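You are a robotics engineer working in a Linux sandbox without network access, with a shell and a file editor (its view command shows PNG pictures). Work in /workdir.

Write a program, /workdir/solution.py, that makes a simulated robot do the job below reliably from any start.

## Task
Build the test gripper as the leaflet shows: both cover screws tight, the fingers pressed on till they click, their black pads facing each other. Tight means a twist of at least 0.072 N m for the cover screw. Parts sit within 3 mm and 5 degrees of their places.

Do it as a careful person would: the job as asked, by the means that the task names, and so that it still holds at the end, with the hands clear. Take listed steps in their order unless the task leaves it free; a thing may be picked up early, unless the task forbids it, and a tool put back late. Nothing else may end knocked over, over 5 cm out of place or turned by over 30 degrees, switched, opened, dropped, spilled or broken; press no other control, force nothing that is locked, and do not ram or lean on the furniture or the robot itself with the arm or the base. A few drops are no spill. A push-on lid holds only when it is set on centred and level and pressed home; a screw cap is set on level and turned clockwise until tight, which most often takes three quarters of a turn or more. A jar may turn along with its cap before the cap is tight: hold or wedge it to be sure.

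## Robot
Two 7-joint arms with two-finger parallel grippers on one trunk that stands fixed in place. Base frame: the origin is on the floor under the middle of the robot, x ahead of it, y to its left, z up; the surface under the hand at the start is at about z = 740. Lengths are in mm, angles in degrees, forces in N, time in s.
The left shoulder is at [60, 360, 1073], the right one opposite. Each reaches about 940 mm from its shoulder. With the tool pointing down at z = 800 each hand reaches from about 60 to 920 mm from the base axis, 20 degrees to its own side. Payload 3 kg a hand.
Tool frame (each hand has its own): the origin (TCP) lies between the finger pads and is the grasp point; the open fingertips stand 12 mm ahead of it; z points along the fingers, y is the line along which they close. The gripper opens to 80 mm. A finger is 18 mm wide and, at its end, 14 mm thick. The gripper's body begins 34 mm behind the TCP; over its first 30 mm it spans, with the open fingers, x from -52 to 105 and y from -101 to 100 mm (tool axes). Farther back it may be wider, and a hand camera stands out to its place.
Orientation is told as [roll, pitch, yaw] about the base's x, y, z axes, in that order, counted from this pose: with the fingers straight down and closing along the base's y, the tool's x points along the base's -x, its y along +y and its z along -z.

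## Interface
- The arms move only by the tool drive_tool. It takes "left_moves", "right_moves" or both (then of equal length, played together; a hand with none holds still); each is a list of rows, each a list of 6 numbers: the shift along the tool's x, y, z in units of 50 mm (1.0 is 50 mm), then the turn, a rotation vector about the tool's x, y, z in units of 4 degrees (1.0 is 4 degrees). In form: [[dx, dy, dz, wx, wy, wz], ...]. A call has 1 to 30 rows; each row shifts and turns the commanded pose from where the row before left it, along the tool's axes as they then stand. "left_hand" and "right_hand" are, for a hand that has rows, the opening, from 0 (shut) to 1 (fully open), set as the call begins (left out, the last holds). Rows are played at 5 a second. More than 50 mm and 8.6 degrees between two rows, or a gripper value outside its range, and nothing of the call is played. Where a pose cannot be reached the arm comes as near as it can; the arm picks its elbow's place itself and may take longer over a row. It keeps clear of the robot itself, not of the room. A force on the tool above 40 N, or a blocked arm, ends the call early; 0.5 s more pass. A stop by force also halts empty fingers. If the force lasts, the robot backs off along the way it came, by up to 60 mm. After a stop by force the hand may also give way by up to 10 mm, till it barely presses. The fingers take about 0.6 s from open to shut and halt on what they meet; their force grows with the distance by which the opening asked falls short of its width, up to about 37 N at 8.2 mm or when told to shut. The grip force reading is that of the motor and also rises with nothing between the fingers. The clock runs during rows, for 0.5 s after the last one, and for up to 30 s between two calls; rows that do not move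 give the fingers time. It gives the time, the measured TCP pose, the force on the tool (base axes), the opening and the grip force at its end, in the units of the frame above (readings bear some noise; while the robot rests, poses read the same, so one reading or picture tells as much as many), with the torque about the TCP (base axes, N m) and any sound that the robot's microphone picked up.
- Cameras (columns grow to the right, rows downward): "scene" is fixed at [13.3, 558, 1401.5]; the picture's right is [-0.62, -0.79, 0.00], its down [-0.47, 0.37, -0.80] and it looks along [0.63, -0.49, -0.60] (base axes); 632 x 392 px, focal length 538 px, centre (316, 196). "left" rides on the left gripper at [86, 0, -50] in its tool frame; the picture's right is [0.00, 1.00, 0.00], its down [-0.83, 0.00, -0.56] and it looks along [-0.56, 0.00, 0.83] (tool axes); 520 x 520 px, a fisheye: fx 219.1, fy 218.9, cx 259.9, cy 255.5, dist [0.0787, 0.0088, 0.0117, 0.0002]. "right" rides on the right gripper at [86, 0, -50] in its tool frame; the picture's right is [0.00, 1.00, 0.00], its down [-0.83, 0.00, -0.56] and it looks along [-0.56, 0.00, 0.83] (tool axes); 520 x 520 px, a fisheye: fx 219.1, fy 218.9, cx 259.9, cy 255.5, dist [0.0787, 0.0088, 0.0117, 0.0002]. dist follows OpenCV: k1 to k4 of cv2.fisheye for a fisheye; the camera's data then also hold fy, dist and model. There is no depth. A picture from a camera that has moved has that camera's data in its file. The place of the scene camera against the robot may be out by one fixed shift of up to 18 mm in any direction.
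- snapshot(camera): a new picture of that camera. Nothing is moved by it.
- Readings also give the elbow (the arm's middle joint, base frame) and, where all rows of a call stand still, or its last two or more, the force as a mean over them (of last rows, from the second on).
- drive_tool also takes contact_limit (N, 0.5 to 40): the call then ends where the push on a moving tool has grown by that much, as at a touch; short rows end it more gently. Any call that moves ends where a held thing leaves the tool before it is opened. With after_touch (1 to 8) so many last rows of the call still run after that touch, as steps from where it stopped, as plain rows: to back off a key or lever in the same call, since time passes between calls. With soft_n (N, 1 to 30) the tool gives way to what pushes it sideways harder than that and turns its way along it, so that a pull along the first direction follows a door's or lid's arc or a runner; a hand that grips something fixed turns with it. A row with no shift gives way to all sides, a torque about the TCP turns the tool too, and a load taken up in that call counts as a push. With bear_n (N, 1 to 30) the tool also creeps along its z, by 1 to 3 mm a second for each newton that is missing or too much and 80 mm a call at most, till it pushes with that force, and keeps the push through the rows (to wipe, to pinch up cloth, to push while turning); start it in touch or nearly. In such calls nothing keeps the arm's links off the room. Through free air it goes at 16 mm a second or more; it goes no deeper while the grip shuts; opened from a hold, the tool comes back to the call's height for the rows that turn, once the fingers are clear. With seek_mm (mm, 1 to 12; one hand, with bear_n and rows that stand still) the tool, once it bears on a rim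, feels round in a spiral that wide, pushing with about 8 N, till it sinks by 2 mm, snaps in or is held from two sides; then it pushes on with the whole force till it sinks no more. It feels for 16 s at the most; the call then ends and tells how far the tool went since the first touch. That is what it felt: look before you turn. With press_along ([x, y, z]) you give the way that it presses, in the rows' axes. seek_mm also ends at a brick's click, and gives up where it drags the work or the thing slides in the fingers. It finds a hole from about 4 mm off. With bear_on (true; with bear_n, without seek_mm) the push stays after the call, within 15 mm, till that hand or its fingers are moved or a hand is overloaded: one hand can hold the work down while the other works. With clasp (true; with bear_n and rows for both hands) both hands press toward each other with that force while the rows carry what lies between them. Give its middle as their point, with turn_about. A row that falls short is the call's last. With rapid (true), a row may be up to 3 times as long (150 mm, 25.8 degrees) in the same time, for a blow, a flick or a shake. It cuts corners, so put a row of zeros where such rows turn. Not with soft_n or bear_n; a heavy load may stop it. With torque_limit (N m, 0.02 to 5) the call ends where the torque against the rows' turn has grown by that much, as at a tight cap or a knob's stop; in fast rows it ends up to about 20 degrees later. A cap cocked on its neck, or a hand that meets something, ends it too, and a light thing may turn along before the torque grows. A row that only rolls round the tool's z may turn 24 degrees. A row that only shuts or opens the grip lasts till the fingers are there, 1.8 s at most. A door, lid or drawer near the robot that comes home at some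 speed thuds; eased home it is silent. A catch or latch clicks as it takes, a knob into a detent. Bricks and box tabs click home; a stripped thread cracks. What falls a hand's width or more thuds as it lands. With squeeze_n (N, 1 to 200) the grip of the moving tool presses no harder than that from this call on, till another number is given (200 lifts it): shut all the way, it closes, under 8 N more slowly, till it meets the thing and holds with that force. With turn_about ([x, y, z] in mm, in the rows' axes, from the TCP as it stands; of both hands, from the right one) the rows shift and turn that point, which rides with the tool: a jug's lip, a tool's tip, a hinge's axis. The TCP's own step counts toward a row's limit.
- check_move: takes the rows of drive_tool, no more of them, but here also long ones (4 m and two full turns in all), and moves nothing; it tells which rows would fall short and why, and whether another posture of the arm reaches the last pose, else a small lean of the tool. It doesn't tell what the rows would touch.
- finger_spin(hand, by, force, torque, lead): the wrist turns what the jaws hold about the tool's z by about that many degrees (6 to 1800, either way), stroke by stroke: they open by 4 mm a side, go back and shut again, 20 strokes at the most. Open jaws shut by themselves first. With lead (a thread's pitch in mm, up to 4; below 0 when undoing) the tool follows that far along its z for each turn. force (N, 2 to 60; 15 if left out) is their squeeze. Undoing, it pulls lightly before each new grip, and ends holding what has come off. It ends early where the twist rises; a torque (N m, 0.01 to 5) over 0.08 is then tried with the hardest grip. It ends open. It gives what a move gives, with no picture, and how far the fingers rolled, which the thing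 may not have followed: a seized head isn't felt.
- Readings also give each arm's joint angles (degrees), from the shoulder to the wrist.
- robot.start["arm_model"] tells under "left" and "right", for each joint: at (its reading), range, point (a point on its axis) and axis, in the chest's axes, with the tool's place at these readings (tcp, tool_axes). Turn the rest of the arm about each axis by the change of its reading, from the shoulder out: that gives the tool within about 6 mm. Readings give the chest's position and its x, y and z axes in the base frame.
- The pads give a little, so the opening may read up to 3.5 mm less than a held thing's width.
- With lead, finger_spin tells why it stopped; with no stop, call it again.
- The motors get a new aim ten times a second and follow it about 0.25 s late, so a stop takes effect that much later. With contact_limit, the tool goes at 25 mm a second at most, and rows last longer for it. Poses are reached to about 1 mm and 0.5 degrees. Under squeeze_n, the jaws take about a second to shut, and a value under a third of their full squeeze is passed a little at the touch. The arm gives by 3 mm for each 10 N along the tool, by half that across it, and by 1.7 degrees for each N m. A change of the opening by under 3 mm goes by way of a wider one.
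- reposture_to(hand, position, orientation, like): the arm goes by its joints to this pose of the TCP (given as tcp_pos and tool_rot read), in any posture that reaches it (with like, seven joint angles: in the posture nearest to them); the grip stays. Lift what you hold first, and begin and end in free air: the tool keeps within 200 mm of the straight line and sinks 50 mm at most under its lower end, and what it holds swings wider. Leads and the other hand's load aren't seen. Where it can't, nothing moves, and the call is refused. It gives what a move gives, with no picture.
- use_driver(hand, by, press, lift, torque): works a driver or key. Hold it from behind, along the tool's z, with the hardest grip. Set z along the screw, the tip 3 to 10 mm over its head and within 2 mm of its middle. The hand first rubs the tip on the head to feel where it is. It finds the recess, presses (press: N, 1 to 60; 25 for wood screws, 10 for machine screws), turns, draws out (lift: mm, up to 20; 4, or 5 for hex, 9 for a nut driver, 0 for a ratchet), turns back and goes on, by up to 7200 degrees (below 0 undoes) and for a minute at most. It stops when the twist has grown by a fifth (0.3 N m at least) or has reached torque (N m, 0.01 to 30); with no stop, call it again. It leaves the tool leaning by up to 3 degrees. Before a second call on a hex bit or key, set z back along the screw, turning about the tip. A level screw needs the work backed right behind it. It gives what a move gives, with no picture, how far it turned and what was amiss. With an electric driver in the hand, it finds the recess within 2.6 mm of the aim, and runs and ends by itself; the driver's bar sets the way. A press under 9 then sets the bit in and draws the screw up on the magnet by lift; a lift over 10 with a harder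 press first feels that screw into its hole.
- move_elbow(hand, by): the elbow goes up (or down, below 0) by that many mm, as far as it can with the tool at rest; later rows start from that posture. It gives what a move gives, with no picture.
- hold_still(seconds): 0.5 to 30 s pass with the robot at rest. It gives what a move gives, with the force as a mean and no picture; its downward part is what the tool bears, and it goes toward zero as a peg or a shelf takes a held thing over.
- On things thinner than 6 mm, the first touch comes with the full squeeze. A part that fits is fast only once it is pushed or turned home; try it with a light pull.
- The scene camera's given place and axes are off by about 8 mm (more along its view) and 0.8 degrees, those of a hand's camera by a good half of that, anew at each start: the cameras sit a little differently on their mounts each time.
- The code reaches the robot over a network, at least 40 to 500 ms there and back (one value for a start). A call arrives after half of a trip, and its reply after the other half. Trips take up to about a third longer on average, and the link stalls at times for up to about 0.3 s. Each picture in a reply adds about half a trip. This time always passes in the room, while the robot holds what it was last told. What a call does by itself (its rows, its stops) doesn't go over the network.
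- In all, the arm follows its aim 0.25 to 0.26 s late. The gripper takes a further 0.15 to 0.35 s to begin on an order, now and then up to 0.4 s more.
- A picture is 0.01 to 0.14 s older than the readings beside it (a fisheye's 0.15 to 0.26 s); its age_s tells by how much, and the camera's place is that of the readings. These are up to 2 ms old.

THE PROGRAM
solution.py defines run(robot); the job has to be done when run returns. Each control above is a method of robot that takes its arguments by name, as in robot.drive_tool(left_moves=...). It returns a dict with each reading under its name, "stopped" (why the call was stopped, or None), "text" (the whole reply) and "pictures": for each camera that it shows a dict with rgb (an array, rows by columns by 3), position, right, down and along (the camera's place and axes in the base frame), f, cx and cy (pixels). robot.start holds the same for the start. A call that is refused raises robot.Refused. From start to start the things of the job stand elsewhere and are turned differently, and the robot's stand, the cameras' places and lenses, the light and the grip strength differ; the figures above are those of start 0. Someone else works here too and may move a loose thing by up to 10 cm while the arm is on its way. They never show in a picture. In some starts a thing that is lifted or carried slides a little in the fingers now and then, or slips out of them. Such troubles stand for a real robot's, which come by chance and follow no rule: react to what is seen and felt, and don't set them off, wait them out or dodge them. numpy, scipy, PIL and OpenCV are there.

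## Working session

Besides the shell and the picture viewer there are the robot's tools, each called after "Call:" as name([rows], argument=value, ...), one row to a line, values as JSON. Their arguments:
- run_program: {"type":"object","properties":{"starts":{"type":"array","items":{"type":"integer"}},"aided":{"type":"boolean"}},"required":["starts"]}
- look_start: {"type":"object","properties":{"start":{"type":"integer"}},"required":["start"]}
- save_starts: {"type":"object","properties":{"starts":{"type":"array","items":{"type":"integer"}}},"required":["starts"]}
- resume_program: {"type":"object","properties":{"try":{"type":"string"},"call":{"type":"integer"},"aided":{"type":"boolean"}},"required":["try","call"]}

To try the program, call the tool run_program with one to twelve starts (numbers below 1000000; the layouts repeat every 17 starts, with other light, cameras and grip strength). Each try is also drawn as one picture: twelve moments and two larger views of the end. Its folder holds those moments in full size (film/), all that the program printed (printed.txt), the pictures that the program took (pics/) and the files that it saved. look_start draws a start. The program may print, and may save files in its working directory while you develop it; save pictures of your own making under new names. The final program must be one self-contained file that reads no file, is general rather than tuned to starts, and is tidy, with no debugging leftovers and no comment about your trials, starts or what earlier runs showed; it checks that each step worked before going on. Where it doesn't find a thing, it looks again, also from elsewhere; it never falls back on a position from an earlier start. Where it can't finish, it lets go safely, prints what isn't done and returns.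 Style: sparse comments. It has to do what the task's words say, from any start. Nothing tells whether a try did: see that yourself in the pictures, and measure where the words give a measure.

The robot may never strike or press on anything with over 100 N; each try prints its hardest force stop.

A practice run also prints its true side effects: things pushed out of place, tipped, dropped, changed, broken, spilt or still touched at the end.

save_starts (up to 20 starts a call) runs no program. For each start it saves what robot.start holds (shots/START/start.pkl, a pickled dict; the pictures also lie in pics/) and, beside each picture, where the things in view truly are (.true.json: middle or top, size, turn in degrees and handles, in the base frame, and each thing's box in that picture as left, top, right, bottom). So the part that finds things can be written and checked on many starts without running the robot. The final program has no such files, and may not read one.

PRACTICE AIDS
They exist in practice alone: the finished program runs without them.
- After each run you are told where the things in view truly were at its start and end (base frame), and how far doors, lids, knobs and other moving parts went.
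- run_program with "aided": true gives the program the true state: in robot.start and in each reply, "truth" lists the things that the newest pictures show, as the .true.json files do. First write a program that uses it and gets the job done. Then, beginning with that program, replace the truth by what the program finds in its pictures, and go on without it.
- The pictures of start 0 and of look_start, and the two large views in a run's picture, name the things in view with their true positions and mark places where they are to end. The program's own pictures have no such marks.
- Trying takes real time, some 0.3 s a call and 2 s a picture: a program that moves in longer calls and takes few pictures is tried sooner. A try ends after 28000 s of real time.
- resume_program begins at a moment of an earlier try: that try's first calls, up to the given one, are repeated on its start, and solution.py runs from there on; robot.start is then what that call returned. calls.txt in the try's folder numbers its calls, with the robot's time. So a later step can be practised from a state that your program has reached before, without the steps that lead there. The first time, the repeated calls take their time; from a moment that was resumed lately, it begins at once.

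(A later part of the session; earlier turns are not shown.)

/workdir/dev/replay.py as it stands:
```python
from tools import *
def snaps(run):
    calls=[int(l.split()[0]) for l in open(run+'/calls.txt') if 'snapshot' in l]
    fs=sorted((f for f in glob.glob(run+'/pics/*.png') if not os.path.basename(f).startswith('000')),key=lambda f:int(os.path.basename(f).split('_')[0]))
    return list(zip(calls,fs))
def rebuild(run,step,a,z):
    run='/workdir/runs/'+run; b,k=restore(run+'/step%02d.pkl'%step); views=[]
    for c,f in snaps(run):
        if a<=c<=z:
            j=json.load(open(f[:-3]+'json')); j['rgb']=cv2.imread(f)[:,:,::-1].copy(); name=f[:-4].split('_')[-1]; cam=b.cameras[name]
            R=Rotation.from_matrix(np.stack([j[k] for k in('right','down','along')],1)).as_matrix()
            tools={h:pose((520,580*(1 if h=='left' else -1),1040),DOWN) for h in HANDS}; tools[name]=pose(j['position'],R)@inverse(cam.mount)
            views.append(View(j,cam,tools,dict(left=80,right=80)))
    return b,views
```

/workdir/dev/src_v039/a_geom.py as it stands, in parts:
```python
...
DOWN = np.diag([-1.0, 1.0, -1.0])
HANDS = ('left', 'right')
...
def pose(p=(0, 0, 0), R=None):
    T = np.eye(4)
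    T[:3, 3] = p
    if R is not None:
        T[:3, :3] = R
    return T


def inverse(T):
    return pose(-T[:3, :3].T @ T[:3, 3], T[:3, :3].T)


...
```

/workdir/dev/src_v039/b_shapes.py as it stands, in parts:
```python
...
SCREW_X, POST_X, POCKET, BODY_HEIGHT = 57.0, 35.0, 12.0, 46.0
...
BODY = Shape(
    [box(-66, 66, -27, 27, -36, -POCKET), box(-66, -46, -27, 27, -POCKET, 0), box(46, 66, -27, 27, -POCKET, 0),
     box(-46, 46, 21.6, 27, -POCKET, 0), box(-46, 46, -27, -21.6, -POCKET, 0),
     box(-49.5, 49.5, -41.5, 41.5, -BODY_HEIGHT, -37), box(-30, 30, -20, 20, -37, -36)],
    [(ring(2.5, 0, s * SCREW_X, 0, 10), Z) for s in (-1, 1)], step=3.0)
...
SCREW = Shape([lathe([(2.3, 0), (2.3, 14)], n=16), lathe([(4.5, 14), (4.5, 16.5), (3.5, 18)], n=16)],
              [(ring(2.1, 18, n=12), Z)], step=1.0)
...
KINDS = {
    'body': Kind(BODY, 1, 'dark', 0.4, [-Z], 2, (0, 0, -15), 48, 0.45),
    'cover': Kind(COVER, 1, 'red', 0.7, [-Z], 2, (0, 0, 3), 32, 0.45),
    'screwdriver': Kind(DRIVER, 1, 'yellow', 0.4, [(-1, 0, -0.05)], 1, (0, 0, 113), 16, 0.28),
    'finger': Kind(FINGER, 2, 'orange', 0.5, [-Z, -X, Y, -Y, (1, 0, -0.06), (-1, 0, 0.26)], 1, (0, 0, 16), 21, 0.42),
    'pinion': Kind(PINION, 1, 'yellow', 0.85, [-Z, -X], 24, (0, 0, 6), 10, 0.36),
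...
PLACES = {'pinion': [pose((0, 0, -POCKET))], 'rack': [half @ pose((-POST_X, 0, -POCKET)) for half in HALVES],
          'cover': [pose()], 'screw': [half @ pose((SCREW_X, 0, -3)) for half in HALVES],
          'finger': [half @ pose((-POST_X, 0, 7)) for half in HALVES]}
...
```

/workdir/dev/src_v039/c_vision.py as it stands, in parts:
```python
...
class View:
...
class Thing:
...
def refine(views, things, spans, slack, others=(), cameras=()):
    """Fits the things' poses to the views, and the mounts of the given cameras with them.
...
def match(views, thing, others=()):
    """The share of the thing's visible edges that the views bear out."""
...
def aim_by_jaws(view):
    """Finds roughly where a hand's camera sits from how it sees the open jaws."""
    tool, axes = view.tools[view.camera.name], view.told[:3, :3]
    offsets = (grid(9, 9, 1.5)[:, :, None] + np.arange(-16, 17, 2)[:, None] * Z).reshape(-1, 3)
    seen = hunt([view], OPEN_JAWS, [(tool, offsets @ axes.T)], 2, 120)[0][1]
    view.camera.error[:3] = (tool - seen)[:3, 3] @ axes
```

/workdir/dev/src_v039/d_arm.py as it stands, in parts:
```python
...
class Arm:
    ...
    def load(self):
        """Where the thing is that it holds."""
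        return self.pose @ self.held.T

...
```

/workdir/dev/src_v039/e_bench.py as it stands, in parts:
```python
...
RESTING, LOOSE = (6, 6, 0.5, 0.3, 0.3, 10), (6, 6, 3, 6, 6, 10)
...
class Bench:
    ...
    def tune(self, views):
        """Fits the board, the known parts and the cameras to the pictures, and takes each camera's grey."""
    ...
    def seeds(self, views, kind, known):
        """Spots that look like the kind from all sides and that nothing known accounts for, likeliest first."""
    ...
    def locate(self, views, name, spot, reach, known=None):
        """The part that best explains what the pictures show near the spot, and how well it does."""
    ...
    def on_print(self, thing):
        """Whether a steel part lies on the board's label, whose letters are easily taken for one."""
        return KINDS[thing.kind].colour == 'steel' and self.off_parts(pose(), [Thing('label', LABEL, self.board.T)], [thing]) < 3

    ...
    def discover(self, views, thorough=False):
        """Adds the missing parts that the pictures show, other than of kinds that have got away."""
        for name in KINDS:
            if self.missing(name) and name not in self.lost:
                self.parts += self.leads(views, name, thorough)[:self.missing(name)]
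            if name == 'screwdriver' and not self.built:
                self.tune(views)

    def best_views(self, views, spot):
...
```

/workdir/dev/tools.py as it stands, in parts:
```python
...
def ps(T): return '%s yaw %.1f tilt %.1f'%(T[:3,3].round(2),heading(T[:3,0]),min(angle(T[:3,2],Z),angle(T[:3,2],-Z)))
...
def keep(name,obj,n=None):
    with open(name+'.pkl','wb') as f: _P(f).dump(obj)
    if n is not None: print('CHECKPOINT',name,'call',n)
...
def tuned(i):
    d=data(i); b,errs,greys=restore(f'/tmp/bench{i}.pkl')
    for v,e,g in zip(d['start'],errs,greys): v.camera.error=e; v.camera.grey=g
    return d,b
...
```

```bash
cd /workdir/dev; export OMP_NUM_THREADS=1 OPENBLAS_NUM_THREADS=1; ls ../runs/039_start138; python trail.py 039_start138 20 440 | tr '|' '\n' | awk '{printf "%s |", $0} END{print ""}' | cut -c1-7000; sed -n 395,405p ../runs/039_start138/calls.txt | cut -c1-200
```

```text
calls.txt
film
film.png
pics
printed.txt
solution.py
20 25.2 r [ 460 -246  887] lean 8 aim [ 474 -245]  | 23 28.4 r [ 660 -244  887] lean 8 aim [ 674 -243]  | 26 31.4 r [ 665 -420  887] lean 8 aim [ 679 -420]  | 29 46.5 r [ 537 -132  879] lean 0 aim [ 564 -132]  | 32 52.9 r [ 576 -144  877] lean 0 aim [ 552 -130]  | 35 58.2 r [ 560 -131  817] lean 0 aim [ 566 -143]  | 56 83.3 r [489 -58 857] lean 0 aim [476 -59]  | 59 89.7 r [483 -59 855] lean 0 aim [493 -52]  | 62 94.5 r [483 -55 855] lean 1 aim [488 -65]  | 65 97.9 r [482 -55 855] lean 1 aim [492 -62]  | 69 106.4 l [476 -59 856] lean 0 aim [489 -59]  | 72 112.8 l [493 -54 853] lean 0 aim [482 -59]  | 76 118.7 l [487 -61 855] lean 1 aim [481 -50]  | 79 125.1 l [485 -54 855] lean 0 aim [484 -66]  | 82 128.9 l [496 166 835] lean 0 aim [495 166]  | 86 136.2 l [496 154 837] lean 0 aim [497 154]  | 91 143.6 l [496 190 784] lean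 40 aim [501 145]  | 112 172.2 l [489  83 846] lean 0 aim [489  75]  | 115 178.6 l [487  70 846] lean 0 aim [491  76]  | 118 186.2 l [491  80 796] lean 0 aim [484 107]  | 133 202.8 l [483 -55 826] lean 0 aim [481 -49]  | 147 218.9 l [482 -56 868] lean 0 aim [481 -78]  | 150 225.3 l [483 -58 867] lean 0 aim [494 -41]  | 153 229.2 l [599 113 865] lean 0 aim [610 129]  | 156 235.4 l [607 144 861] lean 0 aim [607 127]  | 159 240.7 l [588 140 811] lean 0 aim [573 148]  | 173 256.9 l [449 -56 843] lean 0 aim [454 -57]  | 183 268.9 l [462 -59 890] lean 1 aim [498 -60]  | 186 276.1 l [476 -58 888] lean 0 aim [440 -57]  | 190 287.4 r [465 -60 913] lean 0 aim [515 -60]  | 193 293.8 r [501 -66 918] lean 0 aim [453 -39]  | 196 297.8 r [483 -77 918] lean 0 aim [482 -22]  | 199 302.1 r [ 722 -167  860] lean 0 aim [ 721 -152]  | 202 308.3 r [ 718 -150  857] lean 0 aim [ 724 -161]  | 205 314.0 r [ 744 -174  805] lean 16 aim [ 714 -184]  | 217 328.8 r [517 -58 842] lean 0 aim [516 -55]  | 227 343.7 r [493 -59 889] lean 1 aim [528 -60]  | 230 350.9 r [505 -56 888] lean 0 aim [470 -57]  | 233 353.9 r [503 -57 918] lean 0 aim [448 -58]  | 236 359.5 r [474 -77 916] lean 0 aim [500 -31]  | 239 365.1 r [473 -42 916] lean 0 aim [500 -89]  | 242 370.0 r [ 637 -338  868] lean 0 aim [ 648 -357]  | 245 376.5 r [ 649 -374  867] lean 1 aim [ 648 -355]  | 248 379.9 r [ 648 -353  805] lean 0 aim [ 648 -375]  | 263 397.9 r [483 -61 850] lean 0 aim [474 -61]  | 280 416.7 r [496 -58 897] lean 0 aim [456 -60]  | 283 423.9 r [470 -60 898] lean 0 aim [511 -59]  | 286 428.0 r [684 -96 808] lean 0 aim [664 -96]  | 290 435.5 r [648 -85 810] lean 0 aim [664 -94]  | 295 442.1 r [665 -77 808] lean 0 aim [664 -96]  | 299 450.5 r [ 527 -269  811] lean 0 aim [ 536 -285]  | 303 457.9 r [ 549 -299  805] lean 0 aim [ 531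 -288]  | 307 462.7 r [ 531 -306  808] lean 0 aim [ 532 -287]  | 311 470.9 r [ 534 -289  808] lean 0 aim [ 514 -288]  | 326 487.8 r [427 -58 843] lean 0 aim [431 -58]  | 339 511.1 r [417 -59 878] lean 0 aim [444 -58]  | 342 517.5 r [418 -58 879] lean 0 aim [393 -44]  | 345 524.5 r [ 415 -448  833] lean 24 aim [ 384 -448]  | 349 528.1 r [ 413 -327  834] lean 24 aim [ 382 -327]  | 353 531.7 r [ 410 -213  833] lean 24 aim [ 379 -213]  | 357 536.5 r [ 773 -207  845] lean 14 aim [ 758 -206]  | 360 539.3 r [ 773 -321  846] lean 14 aim [ 758 -321]  | 363 542.1 r [ 777 -439  846] lean 14 aim [ 762 -438]  | 367 549.1 l [400 130 835] lean 24 aim [370 129]  | 371 552.6 l [390  17 845] lean 14 aim [375  16]  | 374 555.5 l [377 -85 843] lean 14 aim [362 -86]  | 377 559.1 l [681 -41 842] lean 14 aim [665 -42]  | 381 562.5 l [733  40 845] lean 14 aim [719  40]  | 384 565.3 l [746 145 849] lean 14 aim [734 144]  | 387 575.0 l [418 114 800] lean 0 aim [393 113]  | 391 582.5 l [383 105 802] lean 0 aim [402 117]  | 395 588.1 l [409 103 827] lean 14 aim [404 113]  | 399 598.0 l [396 127 793] lean 0 aim [382 152]  | 418 622.3 l [419 116 803] lean 0 aim [397 115]  | 422 629.6 l [385 105 805] lean 0 aim [403 116]  | 426 634.6 l [400 102 802] lean 0 aim [399 125]  | 431 645.8 r [408 115 794] lean 0 aim [413  86]  |  |
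395 588.1 s snapshot
396 590.6 s drive_tool
397 596.8 s drive_tool
398 597.9 s hold_still
399 598.0 s snapshot
400 600.0 s drive_tool
401 600.8 s drive_tool
402 601.6 s drive_tool
403 602.3 s drive_tool
404 603.1 s drive_tool
405 604.5 s drive_tool
```

```bash
cd /workdir/dev; export OMP_NUM_THREADS=1 OPENBLAS_NUM_THREADS=1; python trail.py 039_start138 280 400 286,290,295,299,303,307,357,377,387,391,395,399 >/dev/null; ls ../shots | head -30; cat ../shots/2/pics/*scene*.true.json | python -c "
import json,sys
d=json.load(sys.stdin)
for t in (d if isinstance(d,list) else d.get('things',d)): print(t)
" | cut -c1-200
```

```text
0
1
10
11
12
13
14
15
16
2
3
4
5
6
7
8
9
{'name': 'gripper body', 'centre': [560.0, -131.0, 776.0], 'size': [132.0, 84.0, 52.0], 'yaw': 121.0, 'tilt': 0, 'foot_top_z': [750.0, 801.0], 'box': [284, 176, 349, 258]}
{'name': 'pinion', 'centre': [500.0, 165.0, 749.0], 'size': [20.0, 20.0, 11.0], 'yaw': 3.0, 'tilt': 90, 'foot_top_z': [736.0, 763.0], 'box': [183, 331, 196, 345]}
{'name': 'red cover', 'centre': [648.0, -353.0, 761.0], 'size': [132.0, 54.0, 6.0], 'yaw': -89.0, 'tilt': 0, 'foot_top_z': [758.0, 764.0], 'box': [355, 92, 428, 150]}
{'name': 'jaw rack', 'centre': [606.0, 127.0, 767.0], 'size': [57.0, 42.0, 34.0], 'yaw': -29.0, 'tilt': 0, 'foot_top_z': [750.0, 784.0], 'box': [166, 259, 191, 291]}
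{'name': 'jaw rack', 'centre': [723.0, -158.0, 762.0], 'size': [57.0, 42.0, 34.0], 'yaw': 112.0, 'tilt': 18, 'foot_top_z': [740.0, 785.0], 'box': [280, 125, 303, 160]}
{'name': 'gripper finger', 'centre': [633.0, -1.0, 783.0], 'size': [22.0, 23.0, 66.0], 'yaw': 137.0, 'tilt': 0, 'foot_top_z': [750.0, 816.0], 'box': [223, 214, 243, 230]}
{'name': 'cover screw', 'centre': [534.0, -287.0, 759.0], 'size': [9.0, 9.0, 18.0], 'yaw': 48.0, 'tilt': 0, 'foot_top_z': [750.0, 768.0]}
{'name': 'gripper finger', 'centre': [754.0, 70.0, 751.0], 'size': [22.0, 23.0, 66.0], 'yaw': -92.0, 'tilt': 93, 'foot_top_z': [738.0, 764.0], 'box': [163, 177, 183, 209]}
{'name': 'kit screwdriver', 'centre': [478.0, -326.0, 765.0], 'size': [204.0, 34.0, 31.0], 'yaw': -89.0, 'tilt': 0, 'foot_top_z': [750.0, 781.0], 'handles': [[477.0, -270.0, 765.0]], 'box': [383, 173,
{'name': 'gripper kit board', 'centre': [550.0, -155.0, 749.0], 'size': [620.0, 320.0, 18.0], 'yaw': -89.0, 'tilt': 0, 'foot_top_z': [740.0, 758.0], 'box': [170, 71, 518, 392]}
{'name': 'leaflet', 'centre': [897.0, -33.0, 873.0], 'size': [420.0, 193.0, 265.0], 'yaw': -86.0, 'tilt': 0, 'foot_top_z': [740.0, 1005.0], 'box': [0, 0, 299, 165]}
```

View /tmp/s.png

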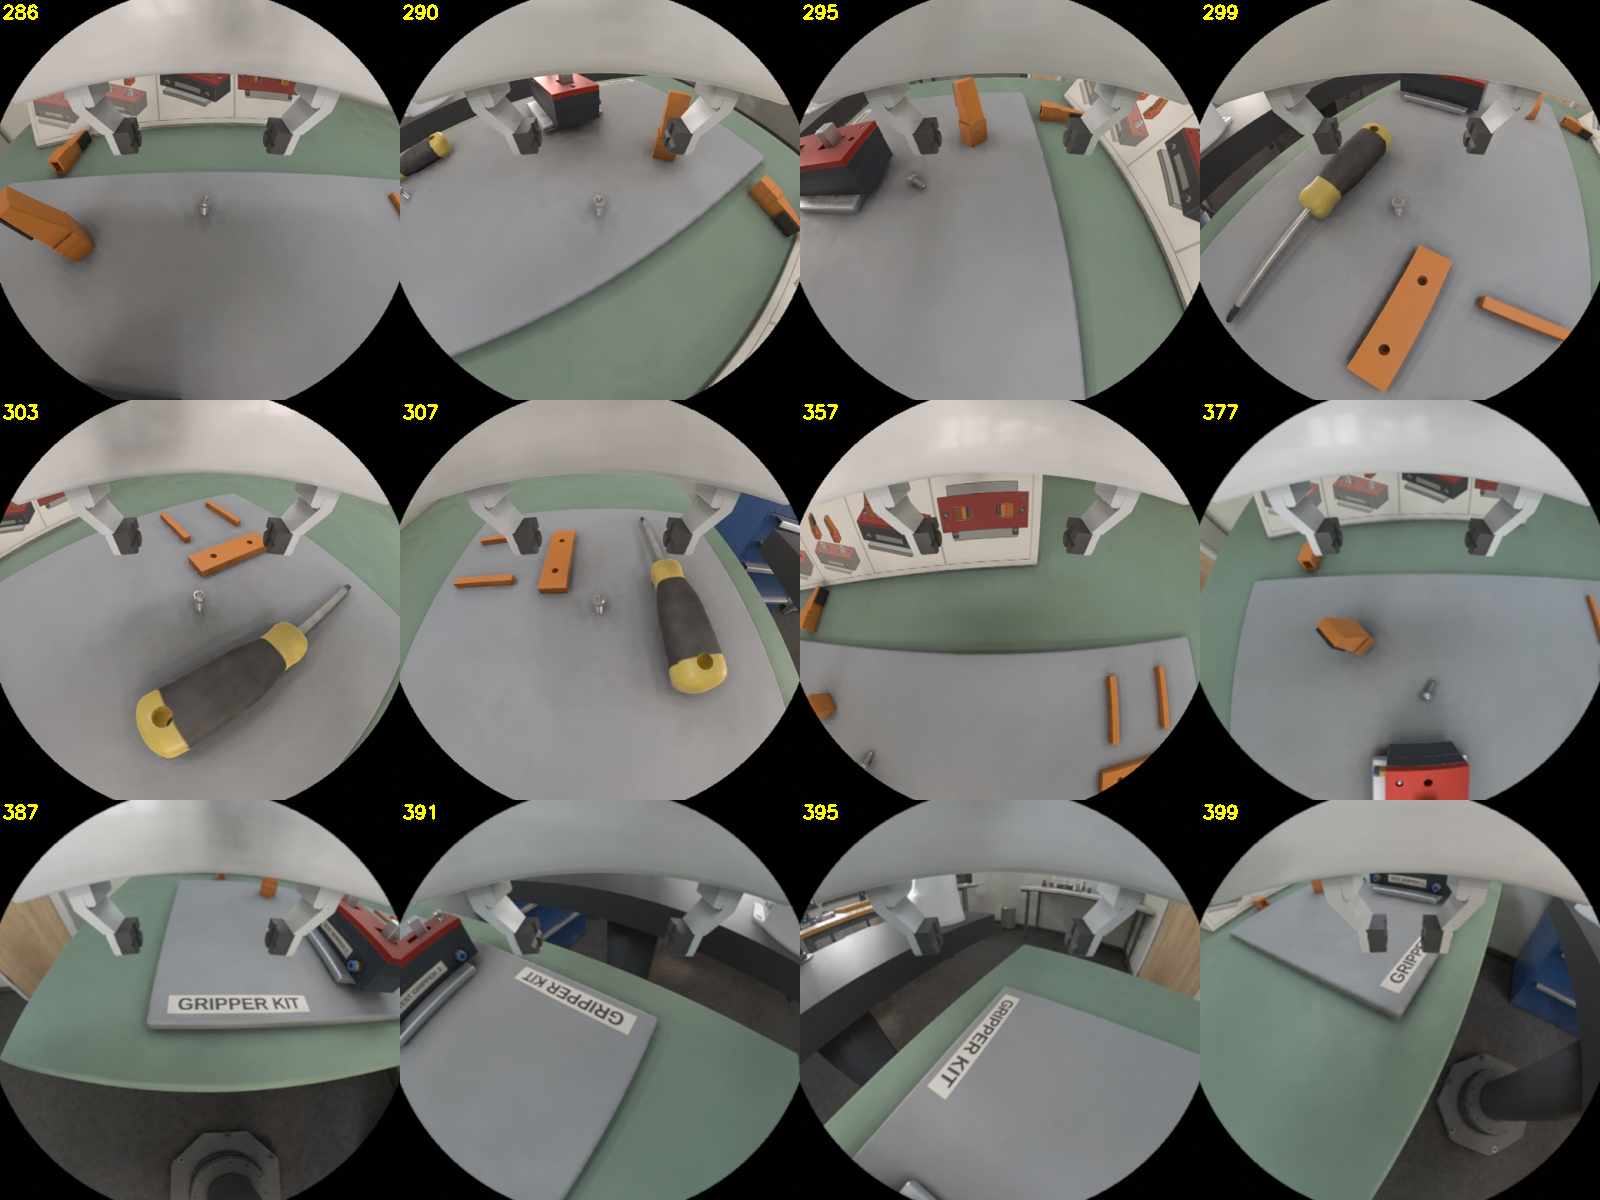

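```bash
cd /workdir/dev; cat replay.py tools.py; sed -n 60,101p ../src/b_shapes.py; sed -n 1,120p ../src/c_vision.py
```

```text
from tools import *
def snaps(run):
    calls=[int(l.split()[0]) for l in open(run+'/calls.txt') if 'snapshot' in l]
    fs=sorted((f for f in glob.glob(run+'/pics/*.png') if not os.path.basename(f).startswith('000')),key=lambda f:int(os.path.basename(f).split('_')[0]))
    return list(zip(calls,fs))
def rebuild(run,step,a,z):
    run='/workdir/runs/'+run; b,k=restore(run+'/step%02d.pkl'%step); views=[]
    for c,f in snaps(run):
        if a<=c<=z:
            j=json.load(open(f[:-3]+'json')); j['rgb']=cv2.imread(f)[:,:,::-1].copy(); name=f[:-4].split('_')[-1]; cam=b.cameras[name]
            R=Rotation.from_matrix(np.stack([j[k] for k in('right','down','along')],1)).as_matrix()
            tools={h:pose((520,580*(1 if h=='left' else -1),1040),DOWN) for h in HANDS}; tools[name]=pose(j['position'],R)@inverse(cam.mount)
            views.append(View(j,cam,tools,dict(left=80,right=80)))
    return b,views
from lib import *
sol=load(); globals().update({k:v for k,v in sol.__dict__.items() if not k.startswith("__")})
def overlay(pairs,name,n=4,size=380,others=(),dots=True,pad=8):
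    ims=[]
    for v,t in pairs:
        sh,uv,nn=outline(v,t,others); c=v.project(carry(t.place(v),t.shape.middle)); h=(np.abs(uv-c).max() if len(uv) else 60)+pad; s=size/2/h
        m=cv2.warpAffine(v.rgb,np.array([[s,0,size/2-s*c[0]],[0,s,size/2-s*c[1]]]),(size,size),flags=cv2.INTER_CUBIC)
        m=(255*(m/255.)**0.7).astype(np.uint8)
        if dots:
            for p in (uv-c)*s+size/2: cv2.circle(m,(int(p[0]*16),int(p[1]*16)),12,(0,255,255),-1,cv2.LINE_AA,4)
        ims.append(m[::-1,::-1])
    tile(ims,name,n)
def tile(ims,name,n):
    ims=list(ims); n=min(n,len(ims))
    while len(ims)%n: ims.append(ims[0]*0)
    cv2.imwrite(name,np.vstack([np.hstack(ims[k:k+n]) for k in range(0,len(ims),n)])[:,:,::-1])
def ortho(v,T,w,h,res,grid=10):
    u=(np.arange(int(w/res))-(w/res-1)/2)*res; y=(np.arange(int(h/res))-(h/res-1)/2)*res
    P=T[:3,3]+u[None,:,None]*T[:3,0]-y[:,None,None]*T[:3,1]
    uv=v.project(P).astype(np.float32); m=cv2.remap(v.rgb,uv,None,cv2.INTER_CUBIC); m=(255*(m/255.)**0.7).astype(np.uint8)
    H,W=m.shape[:2]
    if grid:
        for k in range(-40,41):
            for j in range(-40,41): cv2.circle(m,(int(W/2+k*grid/res),int(H/2+j*grid/res)),1,(255,0,0) if k*j else (0,0,255),-1)
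    return m
def ps(T): return '%s yaw %.1f tilt %.1f'%(T[:3,3].round(2),heading(T[:3,0]),min(angle(T[:3,2],Z),angle(T[:3,2],-Z)))
def pack(v): return dict(pic=dict(rgb=v.rgb,f=v.focal[0],fy=v.focal[1],cx=v.centre[0],cy=v.centre[1],dist=v.fisheye,model='fisheye' if v.fisheye is not None else None),cam=(v.camera.name,v.camera.mount,v.camera.error.copy()),tools=v.tools,gaps=v.gaps)
def unpack(ds,cams=None):
    cams={} if cams is None else cams; out=[]
    for d in ds:
        n,m,e=d['cam']; c=cams.setdefault(n,Camera(n,m)); c.error=e; out.append(View(d['pic'],c,d['tools'],d['gaps']))
    return out
def odd(state): return [l for l in state['text'].split('\n') if not any(l.startswith(p) for p in ('left_','right_','chest','clock','truth','left joints','right joints'))]
def from_truth(t):
    c=np.array(t['centre']);R=turn(Z,t['yaw'])
    k,S,o={'gripper body':('body',BODY,[0,0,20.3]),'pinion':('pinion',PINION,[0,0,-5.5]),'red cover':('cover',COVER,[0,0,-3]),'jaw rack':('rack',RACK,[-19.5,0,-17]),'gripper finger':('finger',FINGER,[-1.25,0,-33]),'cover screw':('screw',SCREW,[0,0,-9])}.get(t['name'],(None,)*3)
    return k and Thing(k,S,pose(c+R@o,R))
class Counted:
    def __init__(s,robot,n=0): s.r=robot; s.n=n; s.start=robot.start; s.Refused=robot.Refused
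    def __getattr__(s,k):
        f=getattr(s.r,k)
        def g(**a):
            s.n+=1; return f(**a)
        return g
class _P(pickle.Pickler):
    def persistent_id(s,o):
        if isinstance(o,Counted): return 'robot'
        if isinstance(o,Shape):
            for k,v in sol.__dict__.items():
                if v is o: return k
    def reducer_override(s,o):
        if isinstance(o,View): o.slopes=None; o.maps={}
        return NotImplemented
def keep(name,obj,n=None):
    with open(name+'.pkl','wb') as f: _P(f).dump(obj)
    if n is not None: print('CHECKPOINT',name,'call',n)
def restore(path,robot=None):
    class U(pickle.Unpickler):
        def persistent_load(s,k): return robot if k=='robot' else getattr(sol,k)
    return U(open(path,'rb')).load()
Bench.lost=frozenset()
def edge_report(pairs,span=2.5,least=20,others=lambda v:()):
    S=pairs[0][1].shape; acc={}
    for v,tt in pairs:
        sh=outline(v,tt,others(v))[0]; o=constraints(v,tt,others(v),span)
        if o is None: continue
        P,m,w=o; T=inverse(v.pose)@tt.place(v); C=carry(T,P); r=(C*m).sum(1); mo=m@T[:3,:3]
        for i,k in enumerate(sh):
            tg=S.tangents[k]; tg=tg*np.sign(tg[np.abs(tg).argmax()]); foot=S.points[k]-tg*(S.points[k]@tg)
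            acc.setdefault((tuple(tg.round(2)+0.),tuple(foot.round(1)+0.)),[]).append(np.r_[mo[i],r[i],w[i]])
    for key in sorted(acc):
        a=np.array(acc[key])
        if len(a)<least: continue
        w=a[:,4].copy();d=np.zeros(3)
        for _ in range(8):
            ww=w/(1+((a[:,:3]@d+a[:,3])/.3)**2); d=-np.linalg.solve(a[:,:3].T@(a[:,:3]*ww[:,None])+np.eye(3)*.5,a[:,:3].T@(a[:,3]*ww))
        print('  dir',np.array(key[0]),'at',np.array(key[1]),'d',d,'n',len(a),'w %.2f'%(ww.mean()))
def start_views(i):
    st=pickle.load(open(f'/workdir/shots/{i}/start.pkl','rb'))
    class Rb: start=st
    rig=Rig(Rb); return rig,{c:rig.view(c,p) for c,p in st['pictures'].items()}
def start_truth(i):
    th={}
    for f in glob.glob(f'/workdir/shots/{i}/pics/*.true.json'):
        for t in json.load(open(f))['things']: th[(t['name'],tuple(t['centre']))]=t
    return list(th.values())
def data(i): return restore(glob.glob(f'/workdir/runs/02[23]_start{i}/data.pkl')[0])
KIND={'gripper body':'body','pinion':'pinion','red cover':'cover','jaw rack':'rack','gripper finger':'finger','cover screw':'screw','kit screwdriver':'driver','gripper kit board':'board','leaflet':'leaflet'}
Camera.grey=np.full(3,130.)
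def tuned(i):
    d=data(i); b,errs,greys=restore(f'/tmp/bench{i}.pkl')
    for v,e,g in zip(d['start'],errs,greys): v.camera.error=e; v.camera.grey=g
    return d,b
_data=data
def data(i):
    d=_data(i)
    for v in d['start']+d['survey']+[v for c in d['close'] for v in c[2]]:
        v.hands=[p for n in HANDS for p in hand_parts(n,v.gaps[n],BROW if n==v.camera.name else PALM)]
    return d
class _St:
    def __get__(s,o,t=None): return o.__dict__.setdefault('stations',{})
Handler.stations=_St()
class _Lazy:
    def __init__(s,n,f): s.n,s.f=n,f
    def __get__(s,o,t=None): return o.__dict__.setdefault(s.n,s.f())
Bench.missed=_Lazy('missed',list); Handler.maybes=_Lazy('maybes',dict)
Bench.balked=_Lazy('balked',list)
    'finger': Kind(FINGER, 2, 'orange', 0.5, [-Z, -X, Y, -Y, (1, 0, -0.06), (-1, 0, 0.26)], 1, (0, 0, 16), 21, 0.42),
    'pinion': Kind(PINION, 1, 'yellow', 0.85, [-Z, -X], 24, (0, 0, 6), 10, 0.36),
    'rack': Kind(RACK, 2, 'steel', 0.4, [-Z, -X, (0, 0.84, 0.55), Y, -Y, (0.46, 0, 0.89)], 1, (12, 4, 8), 30, 0.42),
    'screw': Kind(SCREW, 2, 'steel', 0.4, [-Z, (-1, 0, -0.15), Z], 24, (0, 0, 11), 9, 0.25),
}
TURNED, SLIDING = ('screwdriver', 'pinion', 'screw'), ('rack', 'finger')

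# Each part's places in the body's frame; a screw's is where it drops in, before it is turned.
HALVES = [pose(R=turn(Z, yaw)) for yaw in (0, 180)]
PLACES = {'pinion': [pose((0, 0, -POCKET))], 'rack': [half @ pose((-POST_X, 0, -POCKET)) for half in HALVES],
          'cover': [pose()], 'screw': [half @ pose((SCREW_X, 0, -3)) for half in HALVES],
          'finger': [half @ pose((-POST_X, 0, 7)) for half in HALVES]}

# Board: the origin is the middle of its top. It bears a strip and the cover's two supports.
BOARD_THICK = 10.0
FITTINGS = [box(155, 239, 7, 32, 0, 8), box(162, 170, 60, 130, 0, 8), box(230, 238, 60, 130, 0, 8)]
BOARD_BOXES = [box(-309.3, 309.3, -159.3, 159.3, -BOARD_THICK, 0)] + FITTINGS
LABEL = Shape([box(-296, -184, -151, -135, -1, 0)], step=50.0)
BOARD, FITTED = Shape(BOARD_BOXES, [(rectangle(-296, -184, -151, -135, 0), Z)], step=8.0), Shape(FITTINGS, step=8.0)

# Leaflet: the origin is the middle of its foot, it leans back along y.
LEAFLET = Shape([np.vstack([rectangle(-210, 210, 0, 0.6, 0), rectangle(-210, 210, 139.4, 140, 262)])], step=10.0)
LEAFLET_STAND = Shape([np.vstack([rectangle(-210, 210, 0, 200, -20), LEAFLET.corners])], step=100.0)

# The robot's own hand, in its tool frame. A jaw's origin is on its pad.
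JAW = Shape([box(-8.7, 8.7, 0.3, 14.7, -6.3, 11), box(-10.5, 10.5, 12, 25.5, -34, -22),
             np.vstack([rectangle(-9, 9, 8, 15, -6), rectangle(-10.5, 10.5, 15, 25.5, -22)])], step=20.0)
BROW = Shape([box(-21, 21, -101, 101, -60, -34)], step=40.0)
PALM = Shape([np.vstack([rectangle(-21, 21, -101, 101, -34), box(-32, 32, -104, 104, -110, -60)]),
              box(-53, -30, -50, 50, -82, -44), box(66, 106, -15, 15, -70, -31), box(30, 70, -6, 6, -90, -50),
              lathe([(50, -100), (62, -150), (62, -290)], n=10)], step=20.0)

# The wrist's housing: the origin is the middle of the wrist, and it stands out along y.
HOUSING = Shape([lathe([(55, -56), (55, 130)], n=10) @ turn(X, 90)], step=50.0)

# The lines of the open jaws that the hand's own camera sees clearly.
JAW_LINES = [((7.8, 41, 9.7), (7.8, 48.5, 9.7)), ((-8.5, 41, -6.3), (-8.5, 48.5, -6.3)),
             ((8.8, 49.45, -5), (8.8, 49.45, 8.5)), ((8.45, 54.6, -4), (8.45, 54.6, 8.5)),
             ((8, 48.75, -6), (-7, 48.75, -6)), ((8.85, 56.35, -8.1), (10.05, 63.85, -20.1)),
             ((10.35, 65.3, -24), (10.35, 65.3, -32))]
OPEN_JAWS = Shape([box(-1, 1, -1, 1, -200, -199)],
                  [(np.array(ends) * (1, s, 1), X) for ends in JAW_LINES for s in (-1, 1)], step=2.0)


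# ---------------------------------------------------------------- pictures

HUES = {'red': 10, 'orange': 53, 'yellow': 76}
SPANS = (6, 5, 4, 3, 2)


class Camera:
    """A camera's nominal mount, and how far it really sits from that."""

    def __init__(self, name, mount):
        self.name, self.mount = name, mount
        self.error, self.grey = np.zeros(6), np.full(3, 130.0)


class View:
    def __init__(self, picture, camera, tools, gaps):
        self.camera, self.tools, self.gaps = camera, tools, gaps
        self.rgb = picture['rgb']
        self.told = tools.get(camera.name, np.eye(4)) @ camera.mount
        self.focal = np.array([picture['f'], picture.get('fy', picture['f'])])
        self.centre = np.array([picture['cx'], picture['cy']])
        self.fisheye = picture['dist'] if picture.get('model') == 'fisheye' else None
        self.hands = [p for name in HANDS for p in hand_parts(name, gaps[name], BROW if name == camera.name else PALM)]
        self.slopes, self.maps = None, {}

    @property
    def pose(self):
        return nudged(self.told, self.camera.error)

    def bend(self, t):
        k, s = self.fisheye, t * t
        return t * (1 + s * (k[0] + s * (k[1] + s * (k[2] + s * k[3]))))

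    def pixels(self, C):
        """Pixels of points given in the camera's own axes."""
        if self.fisheye is None:
            return C[..., :2] / np.maximum(C[..., 2:], 1e-3) * self.focal + self.centre
        r = np.linalg.norm(C[..., :2], axis=-1, keepdims=True) + 1e-9
        return self.bend(np.minimum(np.arctan2(r, C[..., 2:]), 1.6)) * C[..., :2] / r * self.focal + self.centre

    def project(self, P):
        return self.pixels(carry(inverse(self.pose), P))

    def rays(self, uv):
        """Directions through pixels, in the camera's own axes."""
        xy = (np.asarray(uv, float) - self.centre) / self.focal
        r = np.linalg.norm(xy, axis=-1, keepdims=True) + 1e-12
        if self.fisheye is None:
            t = np.arctan(r)
        else:
            table = np.linspace(0, 1.6, 1601)
            t = np.interp(r, self.bend(table), table)
        return np.concatenate([np.sin(t) * xy / r, np.cos(t)], -1)

    def inside(self, uv, margin=3):
        h, w = self.rgb.shape[:2]
        ok = (uv > margin).all(-1) & (uv < np.array([w, h]) - 1 - margin).all(-1)
        if self.fisheye is not None:
            ok &= np.linalg.norm(uv - self.centre, axis=-1) < 255 - margin
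        return ok

    def gradients(self):
        if self.slopes is None:
            image = cv2.GaussianBlur(self.rgb.astype(np.float32), (0, 0), 0.6)
            light = cv2.GaussianBlur(image.mean(2), (0, 0), 4)[..., None]
            self.slopes = [cv2.Scharr(image, -1, i, 1 - i) / 32 * np.sqrt(140 / (light + 20)) for i in (1, 0)]
        return self.slopes

    def sharpness(self, uv, normals):
        """Strength of an edge across the normals, less that along them."""
        gx, gy = (sample(g, uv) for g in self.gradients())
        nx, ny = normals[..., :1], normals[..., 1:]
        return np.linalg.norm(gx * nx + gy * ny, axis=-1), np.linalg.norm(gy * nx - gx * ny, axis=-1)

    def tensor(self):
        gx, gy = self.gradients()
        return (gx * gx).sum(2), (gx * gy).sum(2), (gy * gy).sum(2)

    def corners(self):
        if 'corners' not in self.maps:
            xx, xy, yy = (cv2.GaussianBlur(t, (0, 0), 2.0) for t in self.tensor())
            least = np.maximum((xx + yy) / 2 - np.hypot((xx - yy) / 2, xy) - 0.05 * (xx + yy), 0)
            self.maps['corners'] = least / (least + 8)
        return self.maps['corners']

    def likeness(self, uv, colour):
        """How much the pixels look like the colour, judged against the grey of the board."""
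        shade = np.log((sample(self.rgb, uv) + 6.0) / self.camera.grey)
        a, b = shade[..., 0] - shade[..., 1], shade[..., 1] - shade[..., 2]
        if colour in HUES:
            off = np.abs(np.degrees(np.arctan2(b, a)) - HUES[colour])
            return np.clip(np.hypot(a, b) * 4 - 1, 0, 1) * np.clip((15 - off) / 6, 0, 1)
        plain = np.clip((0.3 - np.hypot(a, b)) * 7, 0, 1)
        return plain * np.clip(-0.8 - 2.5 * shade.mean(-1), 0, 1) if colour == 'dark' else plain

    def evidence(self, span):
        """For each pixel and each of eight directions, how clear an edge lies within span pixels."""
        if span not in self.maps:
            xx, xy, yy = self.tensor()
            power, way = xx + yy, 0.5 * np.arctan2(2 * xy, xx - yy)
            clarity = power / (power + 25) * power / (cv2.dilate(power, np.ones((3, 3))) + 1e-6)
            clarity *= self.inside(np.indices(power.shape)[::-1].transpose(1, 2, 0), 4)
            disc = cv2.getStructuringElement(cv2.MORPH_ELLIPSE, (2 * span - 1,) * 2)
            layers = np.stack([cv2.dilate(clarity * np.cos(way - k * np.pi / 8) ** 8, disc) for k in range(8)], -1)
            layers = cv2.GaussianBlur(layers, (0, 0), 0.3 + span / 2.5)
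            self.maps[span] = (layers - 0.5 * layers.mean(-1, keepdims=True)).astype(np.float16)
        return self.maps[span]


def sample(image, uv):
    flat = np.asarray(uv, np.float32).reshape(-1, 2)
    n = len(flat)
    padded = np.zeros((n // 1024 + 1, 1024, 2), np.float32)
    padded.reshape(-1, 2)[:n] = flat
    values = cv2.remap(image, padded, None, cv2.INTER_LINEAR)
    return values.reshape((-1,) + image.shape[2:])[:n].reshape(uv.shape[:-1] + image.shape[2:])
```

```bash
cd /workdir/dev; export OMP_NUM_THREADS=1 OPENBLAS_NUM_THREADS=1; cat > re138.py <<'E'
from replay import *
import time
def views_of(run,a,z,cams):
    run='/workdir/runs/'+run; out=[]
    for c,f in snaps(run):
        if a<=c<=z:
            j=json.load(open(f[:-3]+'json')); j['rgb']=cv2.imread(f)[:,:,::-1].copy(); name=f[:-4].split('_')[-1]; cam=cams[name]
            R=Rotation.from_matrix(np.stack([j[k] for k in('right','down','along')],1)).as_matrix()
            tools={h:pose((520,580*(1 if h=='left' else -1),1040),DOWN) for h in HANDS}; tools[name]=pose(j['position'],R)@inverse(cam.mount)
            out.append(View(j,cam,tools,dict(left=80,right=80)))
    return out
def bench138():
    d,b=tuned(2); run='039_start138'
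    cams={v.camera.name:v.camera for v in d['start']}
    for c in cams.values(): c.error=np.zeros(6)
    vs=views_of(run,0,26,cams)
    for v in vs: aim_by_jaws(v)
    b.parts=[];b.built=[];b.lost=set();b.ruled_out=[];b.missed=[]
    b.tune(vs); b.tune(vs)
    body=Thing('body',BODY,pose((484,-58,b.level+BODY_HEIGHT)))
    vs=views_of(run,56,79,cams); refine(vs,[body],[10,8,6,4,3],LOOSE,b.scenery); b.parts.append(body); b.tune(vs); b.board.T[2,3]=body.T[2,3]-BODY_HEIGHT
    b.built.append(body); print(ps(body.T),match(vs,body,b.scenery))
    for k in ('pinion','rack','cover'):
        for T in PLACES[k]: p=Thing(k,KINDS[k].shape,body.T@T); b.parts.append(p); b.built.append(p)
    T=min(PLACES['screw'],key=lambda T:(body.T@T)[0,3]); p=Thing('screw',SCREW,body.T@T); b.parts.append(p); b.built.append(p)
    b.lost={'screw'}; b.discover(views_of(run,0,26,cams)); b.lost=set()
    for p in b.parts: print(p.kind,ps(p.T))
    return b,cams
if __name__=='__main__':
    b,cams=bench138(); keep('/tmp/b138',(b,cams))
    vs=views_of('039_start138',345,384,cams); kind=KINDS['screw']
    S=b.seeds(vs,kind,[b.leaflet]); print(S[:14].round())
    for spot in list(S[:6])+[np.array([590,-68,760.])]:
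        bv=b.best_views(vs,spot); r,t=b.locate(bv,'screw',spot,9); print(spot.round(),round(r,2),t and ps(t.T),t and b.on_print(t),[int(np.linalg.norm(v.pose[:3,3]-spot)) for v in bv])
E
time python re138.py
```

```text
[483.41 -57.86 796.18] yaw -0.3 tilt 0.2 0.6449339636554333
body [483.41 -57.86 796.18] yaw -0.3 tilt 0.2
pinion [483.36 -57.87 784.18] yaw -0.3 tilt 0.2
rack [448.36 -57.66 784.31] yaw -0.3 tilt 0.2
rack [518.36 -58.08 784.04] yaw 179.7 tilt 0.2
cover [483.41 -57.86 796.18] yaw -0.3 tilt 0.2
screw [426.4  -57.52 793.4 ] yaw 179.7 tilt 0.2
screwdriver [ 473.89 -426.95  750.67] yaw -90.8 tilt 84.9
finger [632.89  -1.01 750.34] yaw 137.8 tilt 0.2
finger [720.96  73.09 751.79] yaw -93.1 tilt 89.7
[[ 397.   56.  759.]
 [ 397.  116.  759.]
 [ 397.   92.  759.]
 [ 583.  -61.  759.]
 [ 477. -427.  759.]
 [ 611. -321.  759.]
 [ 423.  -16.  759.]
 [ 612. -385.  759.]
 [ 393. -464.  749.]
 [ 424. -100.  759.]
 [ 713. -460.  749.]
 [ 562.  286.  749.]
 [ 818.  290.  749.]
 [ 408.  -80.  759.]]
[397.  56. 759.] 0.4 [394.34  47.41 766.93] yaw 2.7 tilt 28.5 True [179, 184, 227]
[397. 116. 759.] 0.54 [398.08 122.08 752.93] yaw 95.0 tilt 81.4 True [168, 200, 268]
[397.  92. 759.] 0.48 [404.18  88.49 753.08] yaw -77.4 tilt 89.9 True [172, 190, 251]
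[583. -61. 759.] 0.3 [592.63 -68.43 752.8 ] yaw -28.8 tilt 81.5 False [157, 203, 244]
[ 477. -427.  759.] 0.15 [ 480.99 -429.83  752.69] yaw -87.8 tilt 81.5 False [198, 295, 224]
[ 611. -321.  759.] 0.03 [ 616.51 -332.03  760.44] yaw -95.7 tilt 81.5 False [184, 216, 218]
[590. -68. 760.] 0.25 [594.13 -66.44 752.56] yaw -32.0 tilt 81.5 False [156, 204, 236]
real	0m18.762s
user	0m18.521s
sys	0m0.208s
```

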